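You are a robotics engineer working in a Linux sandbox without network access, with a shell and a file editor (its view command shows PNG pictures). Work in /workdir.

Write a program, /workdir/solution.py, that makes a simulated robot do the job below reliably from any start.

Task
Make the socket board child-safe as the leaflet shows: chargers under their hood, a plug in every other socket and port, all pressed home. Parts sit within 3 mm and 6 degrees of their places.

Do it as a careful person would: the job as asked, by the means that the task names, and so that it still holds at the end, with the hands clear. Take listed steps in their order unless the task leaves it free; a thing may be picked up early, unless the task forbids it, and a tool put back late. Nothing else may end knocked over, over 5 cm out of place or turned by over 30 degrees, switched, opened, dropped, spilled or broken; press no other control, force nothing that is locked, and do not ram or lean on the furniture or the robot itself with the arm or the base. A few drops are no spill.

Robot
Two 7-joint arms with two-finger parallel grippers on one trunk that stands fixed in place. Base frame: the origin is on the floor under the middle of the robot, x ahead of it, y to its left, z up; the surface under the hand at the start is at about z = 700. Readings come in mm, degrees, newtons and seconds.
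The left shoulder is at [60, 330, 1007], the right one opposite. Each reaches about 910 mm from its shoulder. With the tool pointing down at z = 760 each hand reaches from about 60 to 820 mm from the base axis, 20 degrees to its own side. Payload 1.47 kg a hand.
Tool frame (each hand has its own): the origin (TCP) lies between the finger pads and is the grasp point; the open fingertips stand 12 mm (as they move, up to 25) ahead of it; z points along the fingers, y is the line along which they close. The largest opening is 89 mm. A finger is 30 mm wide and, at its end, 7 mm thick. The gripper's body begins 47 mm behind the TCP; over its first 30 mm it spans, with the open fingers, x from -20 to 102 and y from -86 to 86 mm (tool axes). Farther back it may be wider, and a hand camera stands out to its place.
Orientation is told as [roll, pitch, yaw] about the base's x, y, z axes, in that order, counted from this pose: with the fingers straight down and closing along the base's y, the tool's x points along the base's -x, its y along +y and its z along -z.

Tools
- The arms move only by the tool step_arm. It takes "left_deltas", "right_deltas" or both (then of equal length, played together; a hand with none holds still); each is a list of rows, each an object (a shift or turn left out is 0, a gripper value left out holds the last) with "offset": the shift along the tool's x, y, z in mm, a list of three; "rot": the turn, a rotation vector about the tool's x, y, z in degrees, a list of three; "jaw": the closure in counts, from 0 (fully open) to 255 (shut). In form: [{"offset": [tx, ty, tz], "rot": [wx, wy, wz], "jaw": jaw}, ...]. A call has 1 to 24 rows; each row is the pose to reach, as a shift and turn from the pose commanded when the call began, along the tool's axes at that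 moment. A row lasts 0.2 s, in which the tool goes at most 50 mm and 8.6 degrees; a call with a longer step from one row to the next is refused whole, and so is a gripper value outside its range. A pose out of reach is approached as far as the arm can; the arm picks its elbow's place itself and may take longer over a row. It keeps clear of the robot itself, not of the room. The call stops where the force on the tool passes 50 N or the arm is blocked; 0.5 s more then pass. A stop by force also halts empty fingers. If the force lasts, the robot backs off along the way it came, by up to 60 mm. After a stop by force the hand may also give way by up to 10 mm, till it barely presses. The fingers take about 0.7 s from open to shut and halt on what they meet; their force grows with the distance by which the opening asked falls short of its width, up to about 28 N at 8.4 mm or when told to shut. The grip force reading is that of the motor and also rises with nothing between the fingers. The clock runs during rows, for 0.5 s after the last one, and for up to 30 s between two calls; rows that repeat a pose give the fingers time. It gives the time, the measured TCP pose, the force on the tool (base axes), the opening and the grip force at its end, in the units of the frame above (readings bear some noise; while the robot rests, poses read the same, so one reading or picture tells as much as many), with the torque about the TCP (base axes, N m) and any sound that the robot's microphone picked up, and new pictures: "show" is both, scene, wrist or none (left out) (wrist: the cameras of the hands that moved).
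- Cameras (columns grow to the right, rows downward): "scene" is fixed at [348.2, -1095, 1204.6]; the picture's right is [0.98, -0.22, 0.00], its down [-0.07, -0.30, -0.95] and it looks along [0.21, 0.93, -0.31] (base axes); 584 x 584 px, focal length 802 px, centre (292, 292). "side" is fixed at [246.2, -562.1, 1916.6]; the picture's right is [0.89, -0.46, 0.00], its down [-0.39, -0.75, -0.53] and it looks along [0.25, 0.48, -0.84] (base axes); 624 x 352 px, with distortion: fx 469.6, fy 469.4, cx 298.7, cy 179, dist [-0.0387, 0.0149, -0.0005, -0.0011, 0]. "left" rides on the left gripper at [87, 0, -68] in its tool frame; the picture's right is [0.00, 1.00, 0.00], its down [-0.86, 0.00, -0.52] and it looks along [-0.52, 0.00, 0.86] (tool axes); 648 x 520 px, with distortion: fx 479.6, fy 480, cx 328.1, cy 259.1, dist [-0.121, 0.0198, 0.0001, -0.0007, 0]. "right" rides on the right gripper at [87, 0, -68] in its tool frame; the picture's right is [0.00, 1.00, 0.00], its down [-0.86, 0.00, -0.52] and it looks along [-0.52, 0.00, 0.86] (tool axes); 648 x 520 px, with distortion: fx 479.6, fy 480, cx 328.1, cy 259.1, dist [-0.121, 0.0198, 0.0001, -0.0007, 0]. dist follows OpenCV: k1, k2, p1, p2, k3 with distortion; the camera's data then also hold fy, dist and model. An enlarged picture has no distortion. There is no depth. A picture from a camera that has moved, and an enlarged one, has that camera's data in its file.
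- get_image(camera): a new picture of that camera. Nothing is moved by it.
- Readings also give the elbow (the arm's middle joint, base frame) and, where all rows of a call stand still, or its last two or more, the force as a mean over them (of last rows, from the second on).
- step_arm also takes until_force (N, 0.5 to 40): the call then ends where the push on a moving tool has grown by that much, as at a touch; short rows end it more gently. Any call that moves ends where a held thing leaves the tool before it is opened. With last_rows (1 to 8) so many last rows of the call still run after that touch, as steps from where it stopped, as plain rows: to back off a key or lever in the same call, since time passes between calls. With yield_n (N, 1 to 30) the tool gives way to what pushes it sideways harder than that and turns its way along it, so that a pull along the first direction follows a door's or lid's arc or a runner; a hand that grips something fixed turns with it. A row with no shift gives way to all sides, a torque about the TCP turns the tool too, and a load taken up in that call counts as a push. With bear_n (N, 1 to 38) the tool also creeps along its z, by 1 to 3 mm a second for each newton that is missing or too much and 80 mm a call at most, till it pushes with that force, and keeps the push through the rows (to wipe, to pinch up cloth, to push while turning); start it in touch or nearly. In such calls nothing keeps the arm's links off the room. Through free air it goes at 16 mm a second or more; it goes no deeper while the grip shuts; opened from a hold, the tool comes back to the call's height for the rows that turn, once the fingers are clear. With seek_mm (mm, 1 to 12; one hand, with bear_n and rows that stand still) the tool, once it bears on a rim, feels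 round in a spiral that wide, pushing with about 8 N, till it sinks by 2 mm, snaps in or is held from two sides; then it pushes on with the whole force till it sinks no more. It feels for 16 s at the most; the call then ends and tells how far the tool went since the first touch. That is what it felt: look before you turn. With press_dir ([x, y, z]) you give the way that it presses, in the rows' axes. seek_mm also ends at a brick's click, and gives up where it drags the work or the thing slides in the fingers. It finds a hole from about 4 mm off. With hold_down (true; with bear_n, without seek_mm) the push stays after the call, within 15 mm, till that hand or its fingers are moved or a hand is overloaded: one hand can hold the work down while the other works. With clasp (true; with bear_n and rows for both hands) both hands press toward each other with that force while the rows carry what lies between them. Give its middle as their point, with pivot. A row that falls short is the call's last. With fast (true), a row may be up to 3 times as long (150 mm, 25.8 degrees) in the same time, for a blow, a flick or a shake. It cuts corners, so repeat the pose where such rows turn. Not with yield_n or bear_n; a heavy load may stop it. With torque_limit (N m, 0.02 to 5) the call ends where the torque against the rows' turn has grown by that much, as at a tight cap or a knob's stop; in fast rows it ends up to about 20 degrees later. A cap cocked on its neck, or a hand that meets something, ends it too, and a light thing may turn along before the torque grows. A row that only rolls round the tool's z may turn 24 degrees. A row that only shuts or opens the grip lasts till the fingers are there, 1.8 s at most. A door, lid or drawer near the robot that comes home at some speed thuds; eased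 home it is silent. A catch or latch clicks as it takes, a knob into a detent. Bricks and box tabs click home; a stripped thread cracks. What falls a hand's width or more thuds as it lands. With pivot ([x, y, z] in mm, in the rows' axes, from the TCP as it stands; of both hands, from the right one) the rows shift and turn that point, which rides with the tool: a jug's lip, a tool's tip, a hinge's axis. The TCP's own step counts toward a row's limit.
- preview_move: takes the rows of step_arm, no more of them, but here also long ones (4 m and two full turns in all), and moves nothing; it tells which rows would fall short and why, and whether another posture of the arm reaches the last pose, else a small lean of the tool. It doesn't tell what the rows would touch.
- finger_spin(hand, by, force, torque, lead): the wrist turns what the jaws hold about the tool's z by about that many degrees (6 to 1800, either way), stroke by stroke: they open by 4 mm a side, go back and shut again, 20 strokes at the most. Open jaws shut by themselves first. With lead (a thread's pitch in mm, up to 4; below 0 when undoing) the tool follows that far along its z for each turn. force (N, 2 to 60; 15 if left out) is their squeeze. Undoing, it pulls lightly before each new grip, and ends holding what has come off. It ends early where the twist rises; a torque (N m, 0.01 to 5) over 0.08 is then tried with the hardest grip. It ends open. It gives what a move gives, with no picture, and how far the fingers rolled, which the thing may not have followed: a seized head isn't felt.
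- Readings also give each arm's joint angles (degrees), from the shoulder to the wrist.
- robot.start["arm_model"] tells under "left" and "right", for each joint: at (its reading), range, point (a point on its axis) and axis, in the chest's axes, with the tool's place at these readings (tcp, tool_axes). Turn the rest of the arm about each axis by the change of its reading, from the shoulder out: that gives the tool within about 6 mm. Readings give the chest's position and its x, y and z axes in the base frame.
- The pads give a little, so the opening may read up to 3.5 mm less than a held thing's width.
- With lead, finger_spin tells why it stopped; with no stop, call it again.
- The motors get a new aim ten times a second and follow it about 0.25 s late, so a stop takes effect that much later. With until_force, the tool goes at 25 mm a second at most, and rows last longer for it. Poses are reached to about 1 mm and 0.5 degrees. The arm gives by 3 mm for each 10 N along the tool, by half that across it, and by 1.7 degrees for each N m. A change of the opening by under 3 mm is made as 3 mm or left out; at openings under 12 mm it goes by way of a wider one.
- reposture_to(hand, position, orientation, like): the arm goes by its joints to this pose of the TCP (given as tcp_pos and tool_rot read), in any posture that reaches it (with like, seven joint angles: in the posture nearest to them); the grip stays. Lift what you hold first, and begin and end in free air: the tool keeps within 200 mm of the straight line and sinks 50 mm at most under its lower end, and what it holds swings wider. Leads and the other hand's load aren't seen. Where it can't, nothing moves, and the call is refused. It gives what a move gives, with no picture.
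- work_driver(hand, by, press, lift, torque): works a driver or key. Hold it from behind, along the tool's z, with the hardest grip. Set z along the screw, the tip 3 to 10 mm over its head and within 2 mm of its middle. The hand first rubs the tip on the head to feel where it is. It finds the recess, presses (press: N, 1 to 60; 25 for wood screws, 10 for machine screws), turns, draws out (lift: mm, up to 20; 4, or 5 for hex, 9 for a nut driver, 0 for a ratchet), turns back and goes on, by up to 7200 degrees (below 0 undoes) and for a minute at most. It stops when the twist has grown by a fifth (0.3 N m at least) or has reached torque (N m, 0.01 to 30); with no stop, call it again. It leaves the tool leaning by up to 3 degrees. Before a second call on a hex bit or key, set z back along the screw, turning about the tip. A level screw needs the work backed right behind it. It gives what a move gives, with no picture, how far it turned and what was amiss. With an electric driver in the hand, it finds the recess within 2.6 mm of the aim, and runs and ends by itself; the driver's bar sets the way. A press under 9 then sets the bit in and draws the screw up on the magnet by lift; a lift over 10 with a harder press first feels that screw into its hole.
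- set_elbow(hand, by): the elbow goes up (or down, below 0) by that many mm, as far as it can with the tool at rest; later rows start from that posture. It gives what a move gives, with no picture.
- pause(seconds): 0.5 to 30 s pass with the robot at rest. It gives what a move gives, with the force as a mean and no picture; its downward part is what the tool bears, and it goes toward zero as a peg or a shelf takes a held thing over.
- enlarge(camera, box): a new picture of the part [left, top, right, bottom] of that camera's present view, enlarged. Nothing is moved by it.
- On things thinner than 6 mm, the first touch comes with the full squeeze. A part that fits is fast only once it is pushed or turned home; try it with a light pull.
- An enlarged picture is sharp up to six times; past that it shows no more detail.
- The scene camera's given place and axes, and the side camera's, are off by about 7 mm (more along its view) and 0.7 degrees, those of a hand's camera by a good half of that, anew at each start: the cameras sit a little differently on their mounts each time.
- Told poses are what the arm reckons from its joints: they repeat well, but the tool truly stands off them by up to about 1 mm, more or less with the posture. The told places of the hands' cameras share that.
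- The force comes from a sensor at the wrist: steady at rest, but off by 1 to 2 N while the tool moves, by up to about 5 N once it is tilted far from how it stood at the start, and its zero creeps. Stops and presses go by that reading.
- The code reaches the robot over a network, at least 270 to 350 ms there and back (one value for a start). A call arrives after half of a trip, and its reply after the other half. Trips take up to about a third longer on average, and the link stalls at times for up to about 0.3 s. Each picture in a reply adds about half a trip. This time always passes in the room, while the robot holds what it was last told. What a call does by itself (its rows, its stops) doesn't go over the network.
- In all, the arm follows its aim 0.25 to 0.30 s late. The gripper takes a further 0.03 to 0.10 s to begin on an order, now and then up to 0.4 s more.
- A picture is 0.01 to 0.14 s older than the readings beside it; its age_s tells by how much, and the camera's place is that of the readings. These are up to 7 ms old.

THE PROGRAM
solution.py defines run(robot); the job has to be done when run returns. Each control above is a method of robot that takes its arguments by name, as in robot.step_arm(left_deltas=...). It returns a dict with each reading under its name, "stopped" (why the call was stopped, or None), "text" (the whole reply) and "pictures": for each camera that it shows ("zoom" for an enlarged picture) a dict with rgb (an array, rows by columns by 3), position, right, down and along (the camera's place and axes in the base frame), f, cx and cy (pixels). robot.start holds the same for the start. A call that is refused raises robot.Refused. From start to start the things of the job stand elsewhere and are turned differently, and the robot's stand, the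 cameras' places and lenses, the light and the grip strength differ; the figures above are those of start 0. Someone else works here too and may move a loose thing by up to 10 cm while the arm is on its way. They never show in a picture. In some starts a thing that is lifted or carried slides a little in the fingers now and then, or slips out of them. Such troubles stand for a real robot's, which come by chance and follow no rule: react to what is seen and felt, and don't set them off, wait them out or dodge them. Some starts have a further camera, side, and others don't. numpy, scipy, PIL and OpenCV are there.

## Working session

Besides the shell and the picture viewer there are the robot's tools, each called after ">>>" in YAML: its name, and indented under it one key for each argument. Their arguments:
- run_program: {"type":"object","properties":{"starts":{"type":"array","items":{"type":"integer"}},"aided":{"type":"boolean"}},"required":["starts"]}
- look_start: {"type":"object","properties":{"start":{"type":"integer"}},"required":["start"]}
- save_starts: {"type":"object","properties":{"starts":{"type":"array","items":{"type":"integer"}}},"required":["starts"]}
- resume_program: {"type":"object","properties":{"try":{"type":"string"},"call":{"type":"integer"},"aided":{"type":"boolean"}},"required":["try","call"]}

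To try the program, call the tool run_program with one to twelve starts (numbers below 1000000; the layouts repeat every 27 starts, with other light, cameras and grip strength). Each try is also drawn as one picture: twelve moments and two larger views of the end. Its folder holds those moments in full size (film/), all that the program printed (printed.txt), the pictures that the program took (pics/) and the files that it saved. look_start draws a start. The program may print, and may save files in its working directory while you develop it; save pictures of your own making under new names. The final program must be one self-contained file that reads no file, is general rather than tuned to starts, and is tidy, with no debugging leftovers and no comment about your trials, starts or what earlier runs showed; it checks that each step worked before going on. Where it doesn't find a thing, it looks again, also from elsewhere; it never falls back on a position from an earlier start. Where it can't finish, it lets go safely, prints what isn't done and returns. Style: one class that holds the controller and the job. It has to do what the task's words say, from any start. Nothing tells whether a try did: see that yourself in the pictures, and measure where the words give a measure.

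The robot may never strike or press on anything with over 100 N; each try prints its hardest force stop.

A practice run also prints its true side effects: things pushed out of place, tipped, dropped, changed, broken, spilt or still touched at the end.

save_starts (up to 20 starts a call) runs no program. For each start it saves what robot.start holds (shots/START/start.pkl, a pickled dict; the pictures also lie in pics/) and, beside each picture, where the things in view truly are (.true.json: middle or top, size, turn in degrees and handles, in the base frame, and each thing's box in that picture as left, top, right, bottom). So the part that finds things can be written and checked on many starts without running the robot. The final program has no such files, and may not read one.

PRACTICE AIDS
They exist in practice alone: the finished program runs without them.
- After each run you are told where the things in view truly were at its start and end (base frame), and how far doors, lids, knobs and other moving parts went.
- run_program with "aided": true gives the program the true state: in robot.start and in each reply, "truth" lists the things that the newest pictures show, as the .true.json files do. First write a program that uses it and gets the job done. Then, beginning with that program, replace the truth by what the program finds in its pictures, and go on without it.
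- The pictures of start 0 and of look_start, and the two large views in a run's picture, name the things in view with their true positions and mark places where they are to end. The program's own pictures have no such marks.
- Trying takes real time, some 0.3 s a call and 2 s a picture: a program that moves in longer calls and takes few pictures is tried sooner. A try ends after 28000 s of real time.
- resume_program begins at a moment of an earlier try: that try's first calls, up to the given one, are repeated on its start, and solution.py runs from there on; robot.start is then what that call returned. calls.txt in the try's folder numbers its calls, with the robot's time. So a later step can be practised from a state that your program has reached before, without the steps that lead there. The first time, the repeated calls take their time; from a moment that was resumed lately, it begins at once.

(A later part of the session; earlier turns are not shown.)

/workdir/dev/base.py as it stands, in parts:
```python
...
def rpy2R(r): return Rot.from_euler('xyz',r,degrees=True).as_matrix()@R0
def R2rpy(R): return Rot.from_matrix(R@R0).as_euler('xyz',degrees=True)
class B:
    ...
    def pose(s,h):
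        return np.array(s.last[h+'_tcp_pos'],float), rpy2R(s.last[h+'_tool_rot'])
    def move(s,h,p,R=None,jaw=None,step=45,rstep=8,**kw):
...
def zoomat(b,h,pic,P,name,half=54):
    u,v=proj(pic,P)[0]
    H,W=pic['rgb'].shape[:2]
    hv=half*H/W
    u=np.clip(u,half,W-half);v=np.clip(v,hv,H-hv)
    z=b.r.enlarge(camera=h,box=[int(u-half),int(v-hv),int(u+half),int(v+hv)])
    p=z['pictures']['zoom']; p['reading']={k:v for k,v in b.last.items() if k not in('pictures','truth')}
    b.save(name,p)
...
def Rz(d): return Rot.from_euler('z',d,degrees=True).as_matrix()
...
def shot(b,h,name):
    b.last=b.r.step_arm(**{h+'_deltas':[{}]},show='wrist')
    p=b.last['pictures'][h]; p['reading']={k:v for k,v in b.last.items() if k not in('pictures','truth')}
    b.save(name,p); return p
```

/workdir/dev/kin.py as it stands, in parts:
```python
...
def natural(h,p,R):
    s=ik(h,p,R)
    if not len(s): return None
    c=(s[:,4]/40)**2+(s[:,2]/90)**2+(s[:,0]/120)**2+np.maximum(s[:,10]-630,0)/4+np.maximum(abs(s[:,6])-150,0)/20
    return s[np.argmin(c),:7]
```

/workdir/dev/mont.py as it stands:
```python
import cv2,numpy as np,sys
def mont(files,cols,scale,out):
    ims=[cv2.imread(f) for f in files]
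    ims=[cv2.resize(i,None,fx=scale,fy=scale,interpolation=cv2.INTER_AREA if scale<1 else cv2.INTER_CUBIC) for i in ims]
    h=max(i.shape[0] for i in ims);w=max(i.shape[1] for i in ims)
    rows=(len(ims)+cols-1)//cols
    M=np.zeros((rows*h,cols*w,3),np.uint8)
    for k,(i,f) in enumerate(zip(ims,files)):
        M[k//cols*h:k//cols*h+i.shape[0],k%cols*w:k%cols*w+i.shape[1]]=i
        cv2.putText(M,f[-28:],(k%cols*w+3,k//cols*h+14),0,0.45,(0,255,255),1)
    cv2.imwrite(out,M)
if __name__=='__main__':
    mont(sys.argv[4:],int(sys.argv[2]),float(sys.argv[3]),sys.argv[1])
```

View /workdir/dev/m1.png

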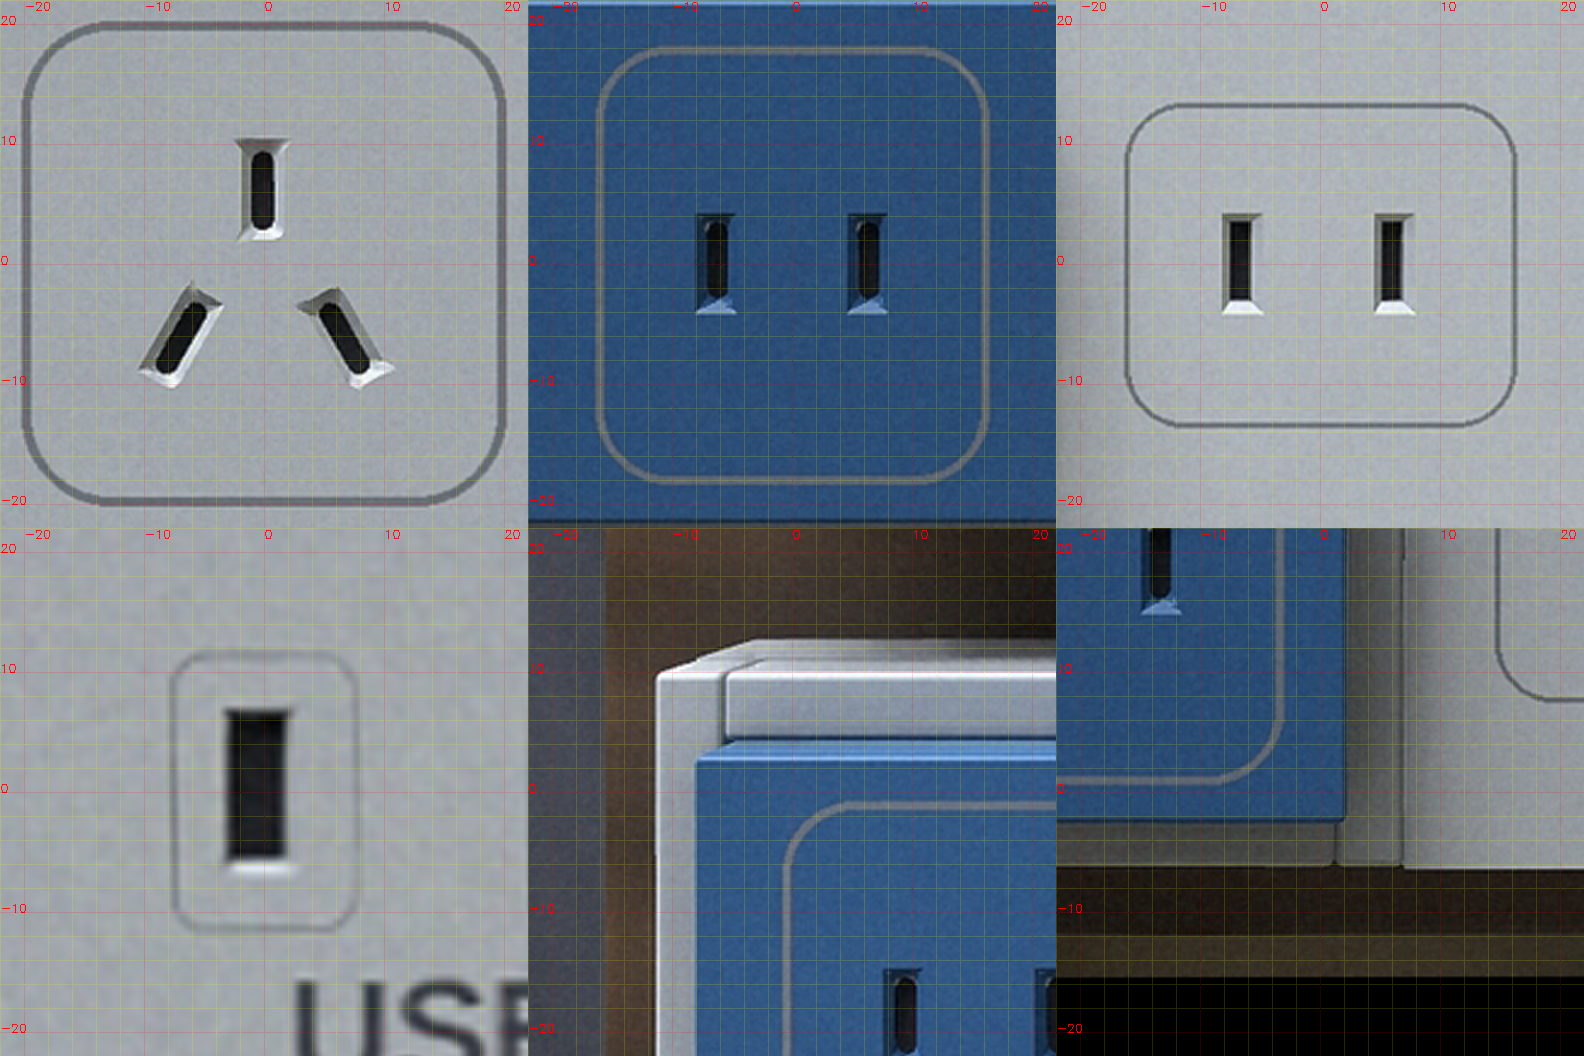

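```bash
cd /workdir; cat >> dev/base.py <<'E'
def rep(b,h,P,R):
    P=np.array(P,float)
    q=natural(h,P,R)
    b.last=b.r.reposture_to(hand=h,position=list(P),orientation=list(R2rpy(R)),like=list(q))
    b.cmd[h]=(P,R)
def tip(g): return -29.6+np.sqrt(55**2-(g/2-8.5)**2)
def jaw(b,h,g):
    j=255 if g<=0 else int(round(255*(1-g/88.8)))
    b.last=b.r.step_arm(**{h+'_deltas':[{'jaw':j}]})
    print('jaw',g,b.last[h+'_finger_gap'],b.last[h+'_grasp_force'])
def Tm(p,R):
    M=np.eye(4);M[:3,:3]=R;M[:3,3]=p;return M
def say(b,h,tag=''):
    r=b.last; print(tag,r['time_s'],r[h+'_tcp_pos'],r[h+'_tool_rot'],'F',r[h+'_wrist_force'],'T',r[h+'_ft_torque'],r[h+'_finger_gap'],r['stopped'],[ (k,v) for k,v in r.items() if not k.startswith(('left_','right_','chest','pict','text','truth','time','stopped'))])
E
cat dev/base.py dev/kin.py > solution.py; cat >> solution.py <<'E'
def run(robot):
    b=B(robot)
    sc=robot.start['pictures']['scene']
    BR=Rot.from_euler('xyz',[.11,-.4,-21.94],degrees=True).as_matrix();BP=np.array([614.26,67.64,756.74])+BR@[.4,0,0]
    rep(b,'right',[400,-450,1050.],rpy2R([0,0,-90]))
    def job(h,name,P,yaw,w,tipz,base,sock,syaw):
        R=rpy2R([0,0,yaw]); z=tipz+tip(w)
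        rep(b,h,[P[0],P[1],880],R); jaw(b,h,w+16)
        b.move(h,[P[0],P[1],z]); jaw(b,h,0); say(b,h,'grasp')
        b.move(h,[P[0],P[1],880])
        p=shot(b,h,name+'_hand'); zoomat(b,h,p,[P[0],P[1],880-35],name+'_handz',120)
        Q=np.array([480,-60 if h=='right' else 60,900.])
        for k,y in enumerate((77.3,167.3) if h=='left' else (-102.7,-192.7)):
            rep(b,h,Q,rpy2R([0,0,y])); zoomat(b,'scene',sc,Q-[0,0,38],name+'_side%d'%k,48)
        S=BP+BR@sock; R=BR@rpy2R([0,0,syaw]); up=BR[:,2]; G=S+up*(z-base)
        rep(b,h,G+up*80,R); b.move(h,G+up*22); 
        e=G+up*22-b.pose(h)[0]; b.move(h,G+up*22+e); G=G+e; print('err',G-e+up*22-b.pose(h)[0])
        p=shot(b,h,name+'_hover');zoomat(b,h,p,S+up*12,name+'_hoverz',120)
        for d in np.arange(18,-12,-2.):
            b.move(h,G+up*d); say(b,h,'%.0f  %.1f'%(d,(b.pose(h)[0]-G+e)@up))
            if b.last[h+'_wrist_force'][2]>32: break
        p=shot(b,h,name+'_in')
        b.move(h,G+up*1);say(b,h,'relax')
        jaw(b,h,w+10); b.move(h,G+up*100)
        rep(b,h,[400,400 if h=='left' else -400,1000],rpy2R([0,0,90 if h=='left' else -90]))
    job('left','three',[647,308],90,10,739.5,735,[8,44,0],180)
    job('left','three2',[533,308],90,10,739.5,735,[-160,44,0],180)
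    job('left','charger',[600,405],90,34,758,735,[-131,-44,8],180)
    job('right','two',[605,-245],-90,12,739.5,735,[2,-44,0],-180)
    job('right','port',[587,-320],-90,18,739,735,[88,-44,0],-180)
    print(robot.get_image(camera='scene')['truth'])
E
```

```text
(no output)
```

>>> run_program:
  starts: [0]
  aided: true

```text
start 0: the program ran to its end; ended at 236 s after 182 calls; force stops 0; side effects: none; picture: runs/008_start0/film.png
truly, at the start (base frame, mm): socket board middle [619.0, 78.0, 739.0], turned -22.0 degrees; wall charger middle [536.0, 405.0, 747.0], turned -90.0 degrees; wall charger middle [600.0, 405.0, 747.0], turned -90.0 degrees; wall charger middle [664.0, 405.0, 747.0], turned -90.0 degrees; three-pin safety plug middle [533.0, 308.0, 735.0], turned -90.0 degrees; three-pin safety plug middle [736.0, 525.0, 717.0], turned 144.0 degrees; three-pin safety plug middle [647.0, 308.0, 735.0], turned -90.0 degrees; three-pin safety plug middle [774.0, 372.0, 732.0], turned -93.0 degrees; three-pin safety plug middle [761.0, 308.0, 735.0], turned -90.0 degrees; three-pin safety plug middle [917.0, 287.0, 732.0], turned -160.0 degrees; two-pin safety plug middle [550.0, -245.0, 735.0], turned -90.0 degrees; two-pin safety plug middle [605.0, -245.0, 735.0], turned -90.0 degrees; two-pin safety plug middle [660.0, -245.0, 735.0], turned -90.0 degrees; port plug middle [541.0, -320.0, 738.0], turned -90.0 degrees; port plug middle [587.0, -320.0, 738.0], turned -90.0 degrees; port plug middle [633.0, -320.0, 738.0], turned -90.0 degrees
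truly, at the end (base frame, mm): socket board middle [620.0, 78.0, 739.0], turned -22.0 degrees; wall charger middle [536.0, 405.0, 747.0], turned -90.0 degrees; wall charger middle [477.0, 75.0, 775.0], turned -22.0 degrees; wall charger middle [664.0, 405.0, 747.0], turned -90.0 degrees; three-pin safety plug middle [484.0, 168.0, 755.0], turned -22.0 degrees; three-pin safety plug middle [736.0, 525.0, 717.0], turned 144.0 degrees; three-pin safety plug middle [640.0, 105.0, 756.0], turned -22.0 degrees; three-pin safety plug middle [774.0, 372.0, 732.0], turned -93.0 degrees; three-pin safety plug middle [761.0, 308.0, 735.0], turned -90.0 degrees; three-pin safety plug middle [917.0, 287.0, 732.0], turned -160.0 degrees; two-pin safety plug middle [550.0, -245.0, 735.0], turned -90.0 degrees; two-pin safety plug middle [601.0, 26.0, 756.0], turned 158.0 degrees; two-pin safety plug middle [660.0, -245.0, 735.0], turned -90.0 degrees; port plug middle [541.0, -320.0, 738.0], turned -90.0 degrees; port plug middle [681.0, -6.0, 759.0], turned 158.0 degrees; port plug middle [633.0, -320.0, 738.0], turned -90.0 degrees
[-0.2, 0.4, 158.1] F [2.3, 2.2, -1.5] T [0.05, -0.08, 0.0] 18.0 None [("right joints allow a turn about the tool's z of", [140.0, -240.0])]
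jaw 28 27.9 0.1
[{'name': 'socket board', 'centre': [620.0, 78.0, 739.0], 'size': [430.0, 200.0, 50.0], 'yaw': -22.0, 'tilt': 0, 'foot_top_z': [712.0, 766.0]}, {'name': 'wall charger', 'centre': [536.0, 405.0, 747.0], 'size': [28.0, 34.0, 56.0], 'yaw': -90.0, 'tilt': 0, 'foot_top_z': [719.0, 775.0]}, {'name': 'wall charger', 'centre': [477.0, 75.0, 775.0], 'size': [28.0, 34.0, 56.0], 'yaw': -22.0, 'tilt': 0, 'foot_top_z': [747.0, 803.0]}, {'name': 'wall charger', 'centre': [664.0, 405.0, 747.0], 'size': [28.0, 34.0, 56.0], 'yaw': -90.0, 'tilt': 0, 'foot_top_z': [719.0, 775.0]}, {'name': 'three-pin safety plug', 'centre': [484.0, 168.0, 755.0], 'size': [36.0, 36.0, 34.0], 'yaw': -22.0, 'tilt': 0, 'foot_top_z': [738.0, 772.0]}, {'name': 'three-pin safety plug', 'centre': [736.0, 525.0, 717.0], 'size': [36.0, 36.0, 34.0], 'yaw': 144.0, 'tilt': 180, 'foot_top_z': [700.0, 734.0]}, {'name': 'three-pin safety plug', 'centre': [640.0, 105.0, 756.0], 'size': [36.0, 36.0, 34.0], 'yaw': -22.0, 'tilt': 0, 'foot_top_z': [739.0, 773.0]}, {'name': 'three-pin safety plug', 'centre': [774.0, 372.0, 732.0], 'size': [36.0, 36.0, 34.0], 'yaw': -93.0, 'tilt': 0, 'foot_top_z': [715.0, 749.0]}, {'name': 'three-pin safety plug', 'centre': [761.0, 308.0, 735.0], 'size': [36.0, 36.0, 34.0], 'yaw': -90.0, 'tilt': 0, 'foot_top_z': [718.0, 752.0]}, {'name': 'three-pin safety plug', 'centre': [917.0, 287.0, 732.0], 'size': [36.0, 36.0, 34.0], 'yaw': -160.0, 'tilt': 0, 'foot_top_z': [715.0, 749.0]}, {'name': 'two-pin safety plug', 'centre': [550.0, -245.0, 735.0], 'size': [30.0, 22.0, 33.0], 'yaw': -90.0, 'tilt': 0, 'foot_top_z': [719.0, 752.0]}, {'name': 'two-pin safety plug', 'centre': [601.0, 26.0, 756.0], 'size': [30.0, 22.0, 33.0], 'yaw': 158.0, 'tilt': 0, 'foot_top_z': [740.0, 773.0]}, {'name':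 'two-pin safety plug', 'centre': [660.0, -245.0, 735.0], 'size': [30.0, 22.0, 33.0], 'yaw': -90.0, 'tilt': 0, 'foot_top_z': [719.0, 752.0]}, {'name': 'port plug', 'centre': [541.0, -320.0, 738.0], 'size': [13.0, 18.0, 24.0], 'yaw': -90.0, 'tilt': 0, 'foot_top_z': [726.0, 750.0]}, {'name': 'port plug', 'centre': [681.0, -6.0, 759.0], 'size': [13.0, 18.0, 24.0], 'yaw': 158.0, 'tilt': 0, 'foot_top_z': [747.0, 771.0]}, {'name': 'port plug', 'centre': [633.0, -320.0, 738.0], 'size': [13.0, 18.0, 24.0], 'yaw': -90.0, 'tilt': 0, 'foot_top_z': [726.0, 750.0]}]
```

```bash
cd /workdir; R=runs/008_start0; sed -e 's/None \[("[a-z]* joints allow[^]]*\])/ /' $R/printed.txt | grep -v '^\[{' | cut -c1-150 | awk '{ if ($1 ~ /^-?[0-9]+$/) {$3="";$4="";$5="";$6="";$7="";$8="";$9=""}; print}' | sed 's/  */ /g'; python3 dev/mont.py dev/m1.png 4 0.72 $(for n in three charger two port; do echo $R/${n}_handz.png $R/${n}_side0.png $R/${n}_side1.png $R/${n}_hoverz.png; done)
```

```text
jaw 26 25.5 0.1
jaw 0 12.0 27.6
grasp 9.9 [646.9, 308.1, 764.2] [-0.2, -0.1, 90.2] F [-0.5, -0.4, -0.1] T [0.06, -0.08, -0.01] 12.0 ]
err [ 0.0183147 -0.24212676 -0.62971969]
18 18.2 F [-0.6, -0.2, -0.1] T [0.02, -0.11, -0.01] 12.0 ]
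16 16.2 F [-0.6, 0.0, -0.4] T [0.0, -0.1, 0.0] 12.0 ]
14 14.1 F [-0.7, 0.3, -0.5] T [-0.04, -0.11, -0.01] 12.0 ]
12 12.0 F [-1.4, -0.1, -0.1] T [0.01, -0.03, 0.0] 12.0 ]
10 11.6 F [-1.7, -0.1, 1.1] T [0.01, -0.07, 0.01] 12.0 ]
8 10.4 F [-2.0, 0.3, 3.3] T [0.03, 0.0, 0.01] 12.0 ]
6 9.5 F [-3.0, 0.8, 5.5] T [0.05, 0.06, -0.01] 12.0 ]
4 6.4 F [-2.5, 0.6, 3.4] T [0.01, 0.01, 0.0] 12.0 ]
2 5.2 F [-3.2, 1.0, 4.8] T [0.01, 0.01, 0.0] 12.0 ]
0 4.8 F [-3.9, 1.4, 6.4] T [0.02, 0.08, 0.0] 12.0 ]
-2 4.0 F [-5.0, 2.0, 8.9] T [0.02, 0.15, 0.0] 12.0 ]
-4 3.5 F [-6.6, 2.6, 11.1] T [0.02, 0.17, -0.01] 12.0 ]
-6 3.0 F [-7.7, 2.8, 13.8] T [0.1, 0.28, -0.01] 12.0 ]
-8 2.6 F [-8.8, 3.4, 15.7] T [0.1, 0.31, -0.01] 12.0 ]
-10 -1.4 F [-7.6, 2.7, 13.5] T [0.09, 0.19, -0.02] 12.0 , ('heard', 'snap')]
relax 44.1 [638.1, 105.2, 785.4] [0.0, 0.4, 158.0] F [2.1, -1.4, -4.2] T [0.02, -0.18, 0.0] 12.0 ]
jaw 20 20.1 0.0
jaw 26 26.1 0.1
jaw 0 12.0 27.9
grasp 56.3 [532.7, 308.1, 764.5] [0.2, 0.2, 90.1] F [-0.4, -0.4, -0.1] T [0.06, -0.07, -0.01] 12.0 ]
err [0.28940585 0.12709807 1.09742858]
18 17.8 F [-1.5, -1.3, 0.4] T [-0.09, -0.02, -0.01] 12.0 ]
16 16.0 F [-1.2, -0.9, 1.0] T [-0.02, -0.05, -0.01] 12.0 ]
14 15.2 F [-1.8, -0.4, 3.1] T [0.06, -0.01, -0.01] 12.0 ]
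12 13.8 F [-2.9, -0.1, 5.4] T [0.12, 0.03, -0.01] 12.0 ]
10 11.0 F [-1.9, -0.1, 2.9] T [0.05, 0.0, -0.01] 12.0 ]
8 9.7 F [-2.5, 0.1, 4.1] T [0.05, -0.01, -0.02] 12.0 ]
6 8.9 F [-3.5, 0.6, 7.1] T [0.08, 0.11, -0.03] 12.0 ]
4 8.0 F [-4.7, 1.0, 9.6] T [0.11, 0.14, -0.03] 12.0 ]
2 7.4 F [-6.1, 1.8, 12.6] T [0.1, 0.2, -0.03] 12.0 ]
0 4.6 F [-4.7, 1.5, 10.8] T [0.08, 0.21, -0.03] 12.0 ]
-2 3.3 F [-4.9, 1.7, 11.8] T [0.07, 0.23, -0.03] 12.0 , ('heard', 'snap')]
-4 3.2 F [-7.3, 2.8, 17.4] T [0.1, 0.35, -0.04] 12.0 ]
-6 3.1 F [-8.5, 3.2, 19.8] T [0.13, 0.38, -0.03] 12.0 ]
-8 3.1 F [-10.4, 4.0, 24.1] T [0.15, 0.41, -0.04] 12.0 ]
-10 3.0 F [-12.9, 3.5, 28.5] T [0.12, 0.38, -0.03] 12.0 ]
relax 90.0 [482.5, 168.0, 788.5] [-0.2, 0.6, 158.1] F [-1.6, 0.5, 6.0] T [0.04, 0.06, -0.05] 12.0 ]
jaw 20 20.1 0.0
jaw 50 50.1 0.0
jaw 0 33.9 28.0
grasp 102.2 [599.3, 404.8, 782.6] [0.0, 0.1, 90.2] F [-0.3, 0.3, 0.1] T [-0.05, -0.04, 0.0] 33.9 ]
err [ 0.42301695 0.48646572 -0.01904977]
18 17.6 F [-0.3, 0.1, -0.8] T [-0.01, -0.05, 0.0] 33.9 ]
16 15.5 F [-0.5, -0.1, -0.7] T [0.03, -0.08, 0.0] 33.9 ]
14 14.2 F [-0.4, 0.0, -0.4] T [0.0, -0.07, 0.0] 33.9 ]
12 11.9 F [0.1, 0.3, -0.5] T [0.06, -0.03, 0.0] 33.9 ]
10 10.5 F [-0.3, 0.4, 1.4] T [0.06, 0.01, 0.0] 33.9 ]
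8 9.6 F [-1.3, 0.3, 3.4] T [0.09, -0.02, 0.0] 33.9 ]
6 9.1 F [-1.6, 1.1, 5.3] T [0.1, 0.07, -0.01] 33.9 ]
4 5.4 F [-1.0, 1.0, 4.0] T [0.03, 0.04, 0.0] 33.9 ]
2 4.9 F [-2.1, 1.5, 6.1] T [0.05, 0.02, -0.01] 33.9 ]
0 4.3 F [-3.7, 2.4, 9.6] T [0.1, 0.08, 0.0] 33.9 ]
-2 3.8 F [-4.8, 3.1, 12.0] T [0.11, 0.1, -0.01] 33.9 ]
-4 3.1 F [-4.4, 3.4, 14.0] T [0.15, 0.14, -0.03] 33.9 ]
-6 -0.4 F [-4.8, 2.9, 11.9] T [0.19, 0.16, -0.01] 33.9 , ('heard', 'snap')]
-8 -0.9 F [-6.1, 3.8, 14.9] T [0.18, 0.2, 0.0] 33.9 ]
-10 -0.9 F [-6.1, 4.3, 18.1] T [0.17, 0.2, 0.01] 33.9 ]
relax 134.3 [476.5, 75.2, 810.8] [0.0, 0.7, 158.1] F [2.7, -1.5, -3.7] T [-0.03, -0.21, 0.01] 33.9 ]
jaw 44 44.1 0.0
jaw 28 27.6 0.0
jaw 0 12.0 27.7
grasp 147.0 [604.9, -244.8, 765.0] [0.0, -0.1, -89.8] F [0.0, 0.4, -0.1] T [-0.05, 0.0, 0.0] 12.0 ]
err [0.47383919 0.2727305 1.01407672]
18 18.3 F [-0.8, -0.2, 1.3] T [-0.07, 0.08, 0.01] 12.0 ]
16 18.3 F [-3.4, -1.4, 5.4] T [-0.12, 0.24, 0.01] 12.0 ]
14 13.8 F [-0.6, 1.2, 0.9] T [-0.01, 0.01, -0.01] 12.0 ]
12 13.8 F [-2.8, 1.3, 4.1] T [0.0, 0.09, 0.0] 12.0 ]
10 12.9 F [-3.6, 0.6, 6.2] T [-0.03, 0.16, 0.0] 12.0 ]
8 9.1 F [-2.7, 1.4, 3.5] T [-0.01, 0.09, 0.0] 12.0 ]
6 8.6 F [-3.3, 0.8, 6.0] T [-0.03, 0.2, 0.0] 12.0 ]
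4 8.2 F [-4.3, 0.2, 7.9] T [-0.05, 0.23, 0.0] 12.0 ]
2 7.8 F [-5.8, -1.1, 10.7] T [-0.07, 0.29, 0.02] 12.0 ]
0 7.5 F [-7.1, -1.8, 13.0] T [-0.12, 0.33, 0.03] 12.0 ]
-2 7.0 F [-8.4, -2.7, 15.2] T [-0.14, 0.39, 0.02] 12.0 ]
-4 6.6 F [-9.5, -3.3, 17.5] T [-0.17, 0.41, 0.03] 12.0 ]
-6 2.4 F [-7.3, -2.2, 13.5] T [-0.11, 0.36, 0.01] 12.0 , ('heard', 'snap')]
-8 2.4 F [-8.4, -3.3, 16.7] T [-0.16, 0.37, 0.02] 12.0 ]
-10 2.4 F [-9.9, -4.4, 19.9] T [-0.19, 0.4, 0.01] 12.0 ]
relax 180.0 [600.1, 27.3, 789.0] [-0.4, 0.4, 158.1] F [-1.6, 1.3, 3.2] T [0.03, 0.07, 0.01] 12.0 ]
jaw 22 21.9 0.0
jaw 34 33.9 0.0
jaw 0 18.0 27.7
grasp 194.2 [586.8, -320.3, 764.4] [0.0, -0.1, -90.0] F [0.1, 0.3, 0.1] T [-0.05, 0.0, -0.01] 18.0 ]
err [0.6466036 0.14049676 0.16905156]
18 17.9 F [-0.1, 0.2, 0.1] T [-0.03, -0.02, 0.0] 18.0 ]
16 15.8 F [0.1, 0.3, 0.1] T [-0.05, 0.0, 0.0] 18.0 ]
14 14.0 F [0.1, 0.1, 0.0] T [-0.03, 0.02, -0.01] 18.0 ]
12 12.0 F [0.2, 0.4, 0.0] T [-0.05, 0.02, -0.01] 18.0 ]
10 9.7 F [0.2, 0.4, 0.1] T [-0.06, 0.02, 0.0] 18.0 ]
8 8.0 F [0.2, 0.3, 0.3] T [-0.06, -0.01, 0.0] 18.0 ]
6 7.1 F [0.0, 0.3, 1.7] T [-0.04, 0.02, 0.0] 18.0 ]
4 6.0 F [-0.1, 0.5, 3.4] T [-0.02, 0.03, 0.0] 18.0 ]
2 5.5 F [-1.2, 0.5, 5.5] T [-0.03, 0.04, 0.0] 18.0 ]
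0 4.5 F [-1.4, 0.6, 6.2] T [-0.05, 0.04, 0.0] 18.0 ]
-2 3.6 F [-2.3, 0.2, 7.8] T [-0.08, 0.07, 0.0] 18.0 ]
-4 3.2 F [-3.8, -0.8, 10.1] T [-0.09, 0.11, 0.0] 18.0 ]
-6 -1.0 F [-2.1, 0.0, 7.1] T [-0.05, 0.06, 0.0] 18.0 , ('heard', 'snap')]
-8 -1.0 F [-3.5, -0.8, 10.0] T [-0.08, 0.14, -0.01] 18.0 ]
-10 -1.0 F [-5.3, -1.8, 12.8] T [-0.09, 0.16, -0.01] 18.0 ]
relax 228.2 [679.4, -5.2, 785.9] [-0.2, 0.4, 158.1] F [2.3, 2.2, -1.5] T [0.05, -0.08, 0.0] 18.0 ]
jaw 28 27.9 0.1
```

View /workdir/dev/m1.png

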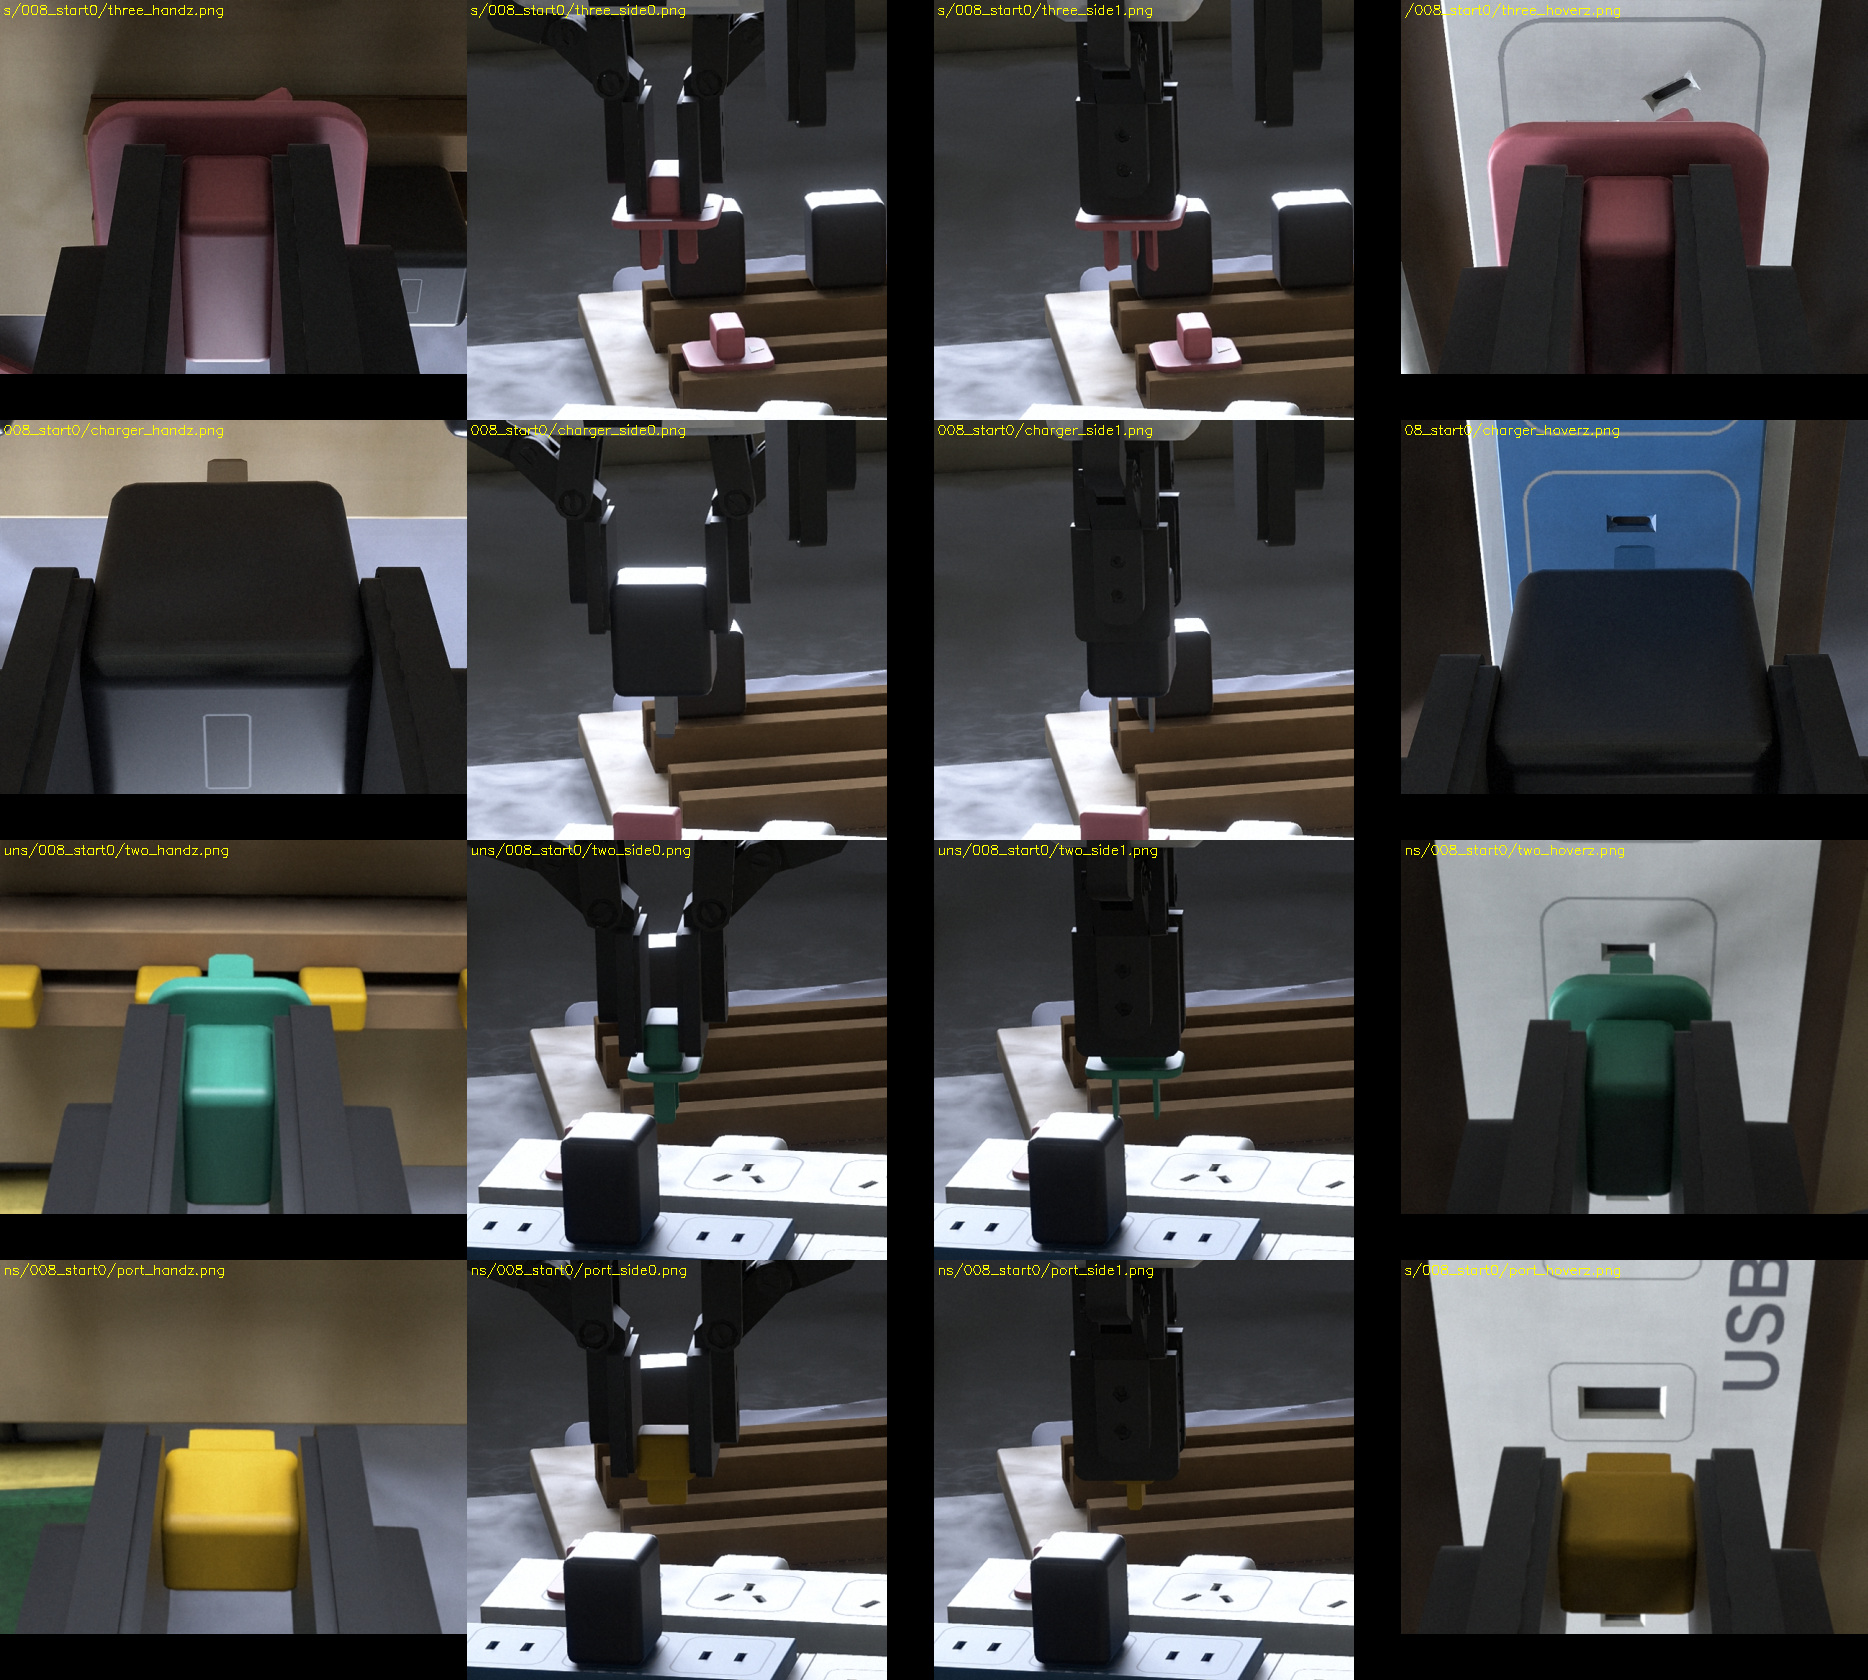

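```bash
cd /workdir; sed -i "s/if not k.startswith(('left_','right_',/if not k.startswith(('left','right',/" dev/base.py; cat dev/base.py dev/kin.py > solution.py; cat >> solution.py <<'E'
def board(b):
    t=[t for t in b.r.get_image(camera='scene')['truth'] if t['name']=='socket board'][0]
    print('BOARD',t['centre'],t['yaw'],t['tilt'],t['foot_top_z'])
    BR=Rz(t['yaw']);return np.array(t['centre'])+BR@[-1,-11,17.5],BR
def run(robot):
    b=B(robot)
    BP,BR=board(b);h='left'
    rep(b,'right',[400,-450,1050.],rpy2R([0,0,-90]))
    R=rpy2R([0,0,156]); jaw(b,h,0)
    S=BP+BR@[133,-44,24.7]
    rep(b,h,S+[0,0,70],R); b.move(h,S+[0,0,4])
    for d in np.arange(0,-40,-3.):
        b.move(h,S+[0,0,d]); say(b,h,'%.0f'%d)
        if b.last[h+'_wrist_force'][2]>25: break
    board(b)
    b.move(h,S+[0,0,10],step=3);say(b,h,'up');board(b)
    S=BP+BR@[-61,-44,24.7]
    b.move(h,S+[0,0,40]); b.move(h,S+[0,0,4])
    for n in (10,25):
        b.last=robot.step_arm(left_deltas=[{}]*8,bear_n=n); say(b,h,'bear%d'%n); print(b.last['text'][-300:])
    b.last=robot.step_arm(left_deltas=[{}]*1);say(b,h,'still')
    b.cmd[h]=b.pose(h); b.move(h,S+[0,0,60]);say(b,h,'up')
    # push the board sideways with shut fingers between the strips
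    S=BP+BR@[-40,0,5]; R=rpy2R([0,0,156]);jaw(b,h,0)
    b.move(h,S+[0,0,80],R); b.move(h,S+[0,0,8]);say(b,h,'between')
    for d in range(8,90,8):
        b.move(h,S+[0,0,8]+BR@[0,-d,0],step=4); say(b,h,'push%d'%d)
    b.move(h,b.cmd[h][0]+BR@[0,8,0]);b.move(h,b.cmd[h][0]+[0,0,100]);board(b)
E
```

```text
(no output)
```

>>> run_program:
  starts: [7]
  aided: true

```text
start 7: the program ran to its end; ended at 55 s after 37 calls; force stops 0; side effects: none; picture: runs/009_start7/film.png
truly, at the start (base frame, mm): socket board middle [518.0, 66.0, 738.0], turned 156.0 degrees; wall charger middle [536.0, 455.0, 747.0], turned -90.0 degrees; wall charger middle [600.0, 455.0, 747.0], turned -90.0 degrees; wall charger middle [664.0, 455.0, 747.0], turned -90.0 degrees; three-pin safety plug middle [728.0, 435.0, 732.0], turned 34.0 degrees; three-pin safety plug middle [743.0, 513.0, 732.0], turned 5.0 degrees; three-pin safety plug middle [813.0, 228.0, 732.0], turned -140.0 degrees; three-pin safety plug middle [523.0, 310.0, 732.0], turned 30.0 degrees; three-pin safety plug middle [852.0, 399.0, 733.0], turned 90.0 degrees; three-pin safety plug middle [912.0, 388.0, 732.0], turned 68.0 degrees; two-pin safety plug middle [550.0, -195.0, 735.0], turned -90.0 degrees; two-pin safety plug middle [605.0, -195.0, 735.0], turned -90.0 degrees; two-pin safety plug middle [660.0, -195.0, 735.0], turned -90.0 degrees; port plug middle [541.0, -270.0, 738.0], turned -90.0 degrees; port plug middle [587.0, -270.0, 738.0], turned -90.0 degrees; port plug middle [633.0, -270.0, 738.0], turned -90.0 degrees
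truly, at the end (base frame, mm): socket board middle [555.0, 130.0, 739.0], turned 171.0 degrees; wall charger middle [536.0, 455.0, 747.0], turned -90.0 degrees; wall charger middle [600.0, 455.0, 747.0], turned -90.0 degrees; wall charger middle [664.0, 455.0, 747.0], turned -90.0 degrees; three-pin safety plug middle [728.0, 435.0, 732.0], turned 34.0 degrees; three-pin safety plug middle [743.0, 513.0, 732.0], turned 5.0 degrees; three-pin safety plug middle [813.0, 228.0, 732.0], turned -140.0 degrees; three-pin safety plug middle [523.0, 310.0, 732.0], turned 30.0 degrees; three-pin safety plug middle [852.0, 399.0, 733.0], turned 90.0 degrees; three-pin safety plug middle [912.0, 388.0, 732.0], turned 68.0 degrees; two-pin safety plug middle [550.0, -195.0, 735.0], turned -90.0 degrees; two-pin safety plug middle [605.0, -195.0, 735.0], turned -90.0 degrees; two-pin safety plug middle [660.0, -195.0, 735.0], turned -90.0 degrees; port plug middle [541.0, -270.0, 738.0], turned -90.0 degrees; port plug middle [587.0, -270.0, 738.0], turned -90.0 degrees; port plug middle [633.0, -270.0, 738.0], turned -90.0 degrees
, 170.2, 790.1] [-0.1, 0.0, 156.1] F [0.0, -0.1, 0.0] T [0.02, 0.0, -0.01] 0.0 None []
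BOARD [518.0, 65.0, 738.0] 156.0 1 [711.0, 766.0]
bear10 25.8 [598.0, 90.7, 788.1] [-0.1, 0.3, 156.0] F [-3.6, 2.1, 11.0] T [0.0, -0.04, -0.02] 0.0 None []
8
right_grasp_force: 0.2
right_joint angles: [-15.5, -23.4, -3.4, 126.1, -1.3, 77.0, -108.3]
right_elbow: [-6.0, -315.0, 1297.1]
left joints allow a turn about the tool's z of: [210.0, -210.0]
chest position: [-0.2, -0.0, 1007.0]
chest axes: [[1.0, 0.0, 0.0003], [0.0, 1.0, 0.0], [-0.0003, 0.0, 1.0]]
bear25 28.3 [598.6, 90.7, 788.1] [-0.1, 0.7, 156.0] F [-10.8, 5.6, 25.8] T [0.03, 0.03, -0.03] 0.0 None []
_grasp_force: 0.1
right_joint angles: [-15.5, -23.4, -3.4, 126.1, -1.3, 77.0, -108.3]
right_elbow: [-6.0, -315.0, 1297.1]
left joints allow a turn about the tool's z of: [210.0, -210.0]
chest position: [-0.7, -0.1, 1007.0]
chest axes: [[1.0, 0.0, 0.0008], [0.0, 1.0, -0.0001], [-0.0008, 0.0001, 1.0]]
still 29.4 [598.7, 90.6, 788.1] [-0.1, 0.7, 156.0] F [-10.8, 5.6, 25.5] T [0.02, 0.01, -0.03] 0.0 None []
up 30.7 [595.2, 91.3, 824.5] [-0.1, 0.0, 156.1] F [-0.2, 0.3, 0.2] T [-0.05, -0.03, 0.01] 0.0 None []
jaw 0 0.0 22.5
between 34.5 [558.7, 59.6, 753.7] [0.2, -0.8, 156.0] F [0.0, 0.0, 0.4] T [-0.02, -0.02, 0.0] 0.0 None []
push8 36.0 [559.9, 63.7, 753.9] [0.3, -0.8, 155.7] F [-1.3, -4.5, -1.1] T [0.02, 0.0, -0.01] 0.0 None []
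push16 37.6 [562.6, 70.6, 754.6] [0.3, -0.7, 155.8] F [-2.3, -4.7, 1.2] T [0.04, 0.01, 0.04] 0.0 None []
push24 39.1 [566.4, 78.1, 755.0] [0.3, -0.7, 155.8] F [-1.3, -4.7, 1.2] T [0.05, -0.01, 0.03] 0.0 None []
push32 40.4 [570.2, 87.3, 754.8] [0.3, -0.7, 155.9] F [-1.8, -3.5, 1.6] T [0.06, -0.03, 0.03] 0.0 None []
push40 42.0 [573.4, 94.2, 755.1] [0.2, -0.7, 155.9] F [-1.5, -4.1, 1.5] T [0.06, 0.01, 0.03] 0.0 None []
push48 43.4 [576.7, 100.6, 754.8] [0.3, -0.7, 155.9] F [-2.2, -4.7, 2.4] T [0.05, -0.02, 0.04] 0.0 None []
push56 44.9 [580.3, 109.0, 755.1] [0.3, -0.7, 155.9] F [-1.4, -3.7, 1.9] T [0.05, -0.01, 0.03] 0.0 None []
push64 46.4 [583.4, 116.3, 754.7] [0.2, -0.7, 155.9] F [-1.7, -4.7, 1.8] T [0.04, -0.03, 0.03] 0.0 None []
push72 47.8 [586.7, 124.5, 754.3] [0.2, -0.8, 156.0] F [-1.1, -3.0, 1.7] T [0.07, -0.01, 0.03] 0.0 None []
push80 49.2 [589.8, 131.1, 754.5] [0.3, -0.8, 155.9] F [-2.2, -4.4, 1.8] T [0.07, -0.03, 0.05] 0.0 None []
push88 50.5 [593.0, 139.8, 754.0] [0.2, -0.8, 156.0] F [-1.4, -2.1, 0.7] T [0.03, -0.02, 0.02] 0.0 None []
BOARD [555.0, 130.0, 739.0] 171.0 0 [712.0, 765.0]
```

```bash
cd /workdir; head -20 runs/009_start7/printed.txt | cut -c1-130
```

```text
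BOARD [518.0, 66.0, 738.0] 156.0 1 [711.0, 766.0]
jaw 0 0.0 22.6
0 10.7 [419.7, 170.5, 779.6] [-0.1, -0.1, 156.1] F [0.1, -0.1, 0.2] T [0.02, 0.01, 0.01] 0.0 None []
-3 11.8 [419.8, 170.3, 778.5] [-0.1, -0.1, 156.1] F [-0.8, 0.3, 2.7] T [0.03, 0.0, 0.01] 0.0 None []
-6 12.9 [419.8, 170.3, 778.4] [-0.1, 0.1, 156.1] F [-3.9, 1.8, 10.1] T [0.04, 0.01, 0.01] 0.0 None []
-9 14.1 [419.4, 170.2, 777.5] [-0.1, 0.1, 156.1] F [-7.2, 2.9, 16.1] T [0.05, 0.02, 0.01] 0.0 None []
-12 15.2 [417.9, 170.3, 774.9] [-0.1, -0.1, 156.1] F [-10.0, 3.4, 18.8] T [0.1, 0.06, 0.03] 0.0 None []
-15 16.4 [418.8, 170.1, 775.0] [-0.2, 0.1, 156.0] F [-12.7, 5.4, 26.7] T [0.09, 0.04, 0.02] 0.0 None []
BOARD [517.0, 65.0, 740.0] 156.0 4 [699.0, 782.0]
up 19.7 [420.3, 170.2, 790.1] [-0.1, 0.0, 156.1] F [0.0, -0.1, 0.0] T [0.02, 0.0, -0.01] 0.0 None []
BOARD [518.0, 65.0, 738.0] 156.0 1 [711.0, 766.0]
bear10 25.8 [598.0, 90.7, 788.1] [-0.1, 0.3, 156.0] F [-3.6, 2.1, 11.0] T [0.0, -0.04, -0.02] 0.0 None []
8
right_grasp_force: 0.2
right_joint angles: [-15.5, -23.4, -3.4, 126.1, -1.3, 77.0, -108.3]
right_elbow: [-6.0, -315.0, 1297.1]
left joints allow a turn about the tool's z of: [210.0, -210.0]
chest position: [-0.2, -0.0, 1007.0]
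chest axes: [[1.0, 0.0, 0.0003], [0.0, 1.0, 0.0], [-0.0003, 0.0, 1.0]]
bear25 28.3 [598.6, 90.7, 788.1] [-0.1, 0.7, 156.0] F [-10.8, 5.6, 25.8] T [0.03, 0.03, -0.03] 0.0 None []
```

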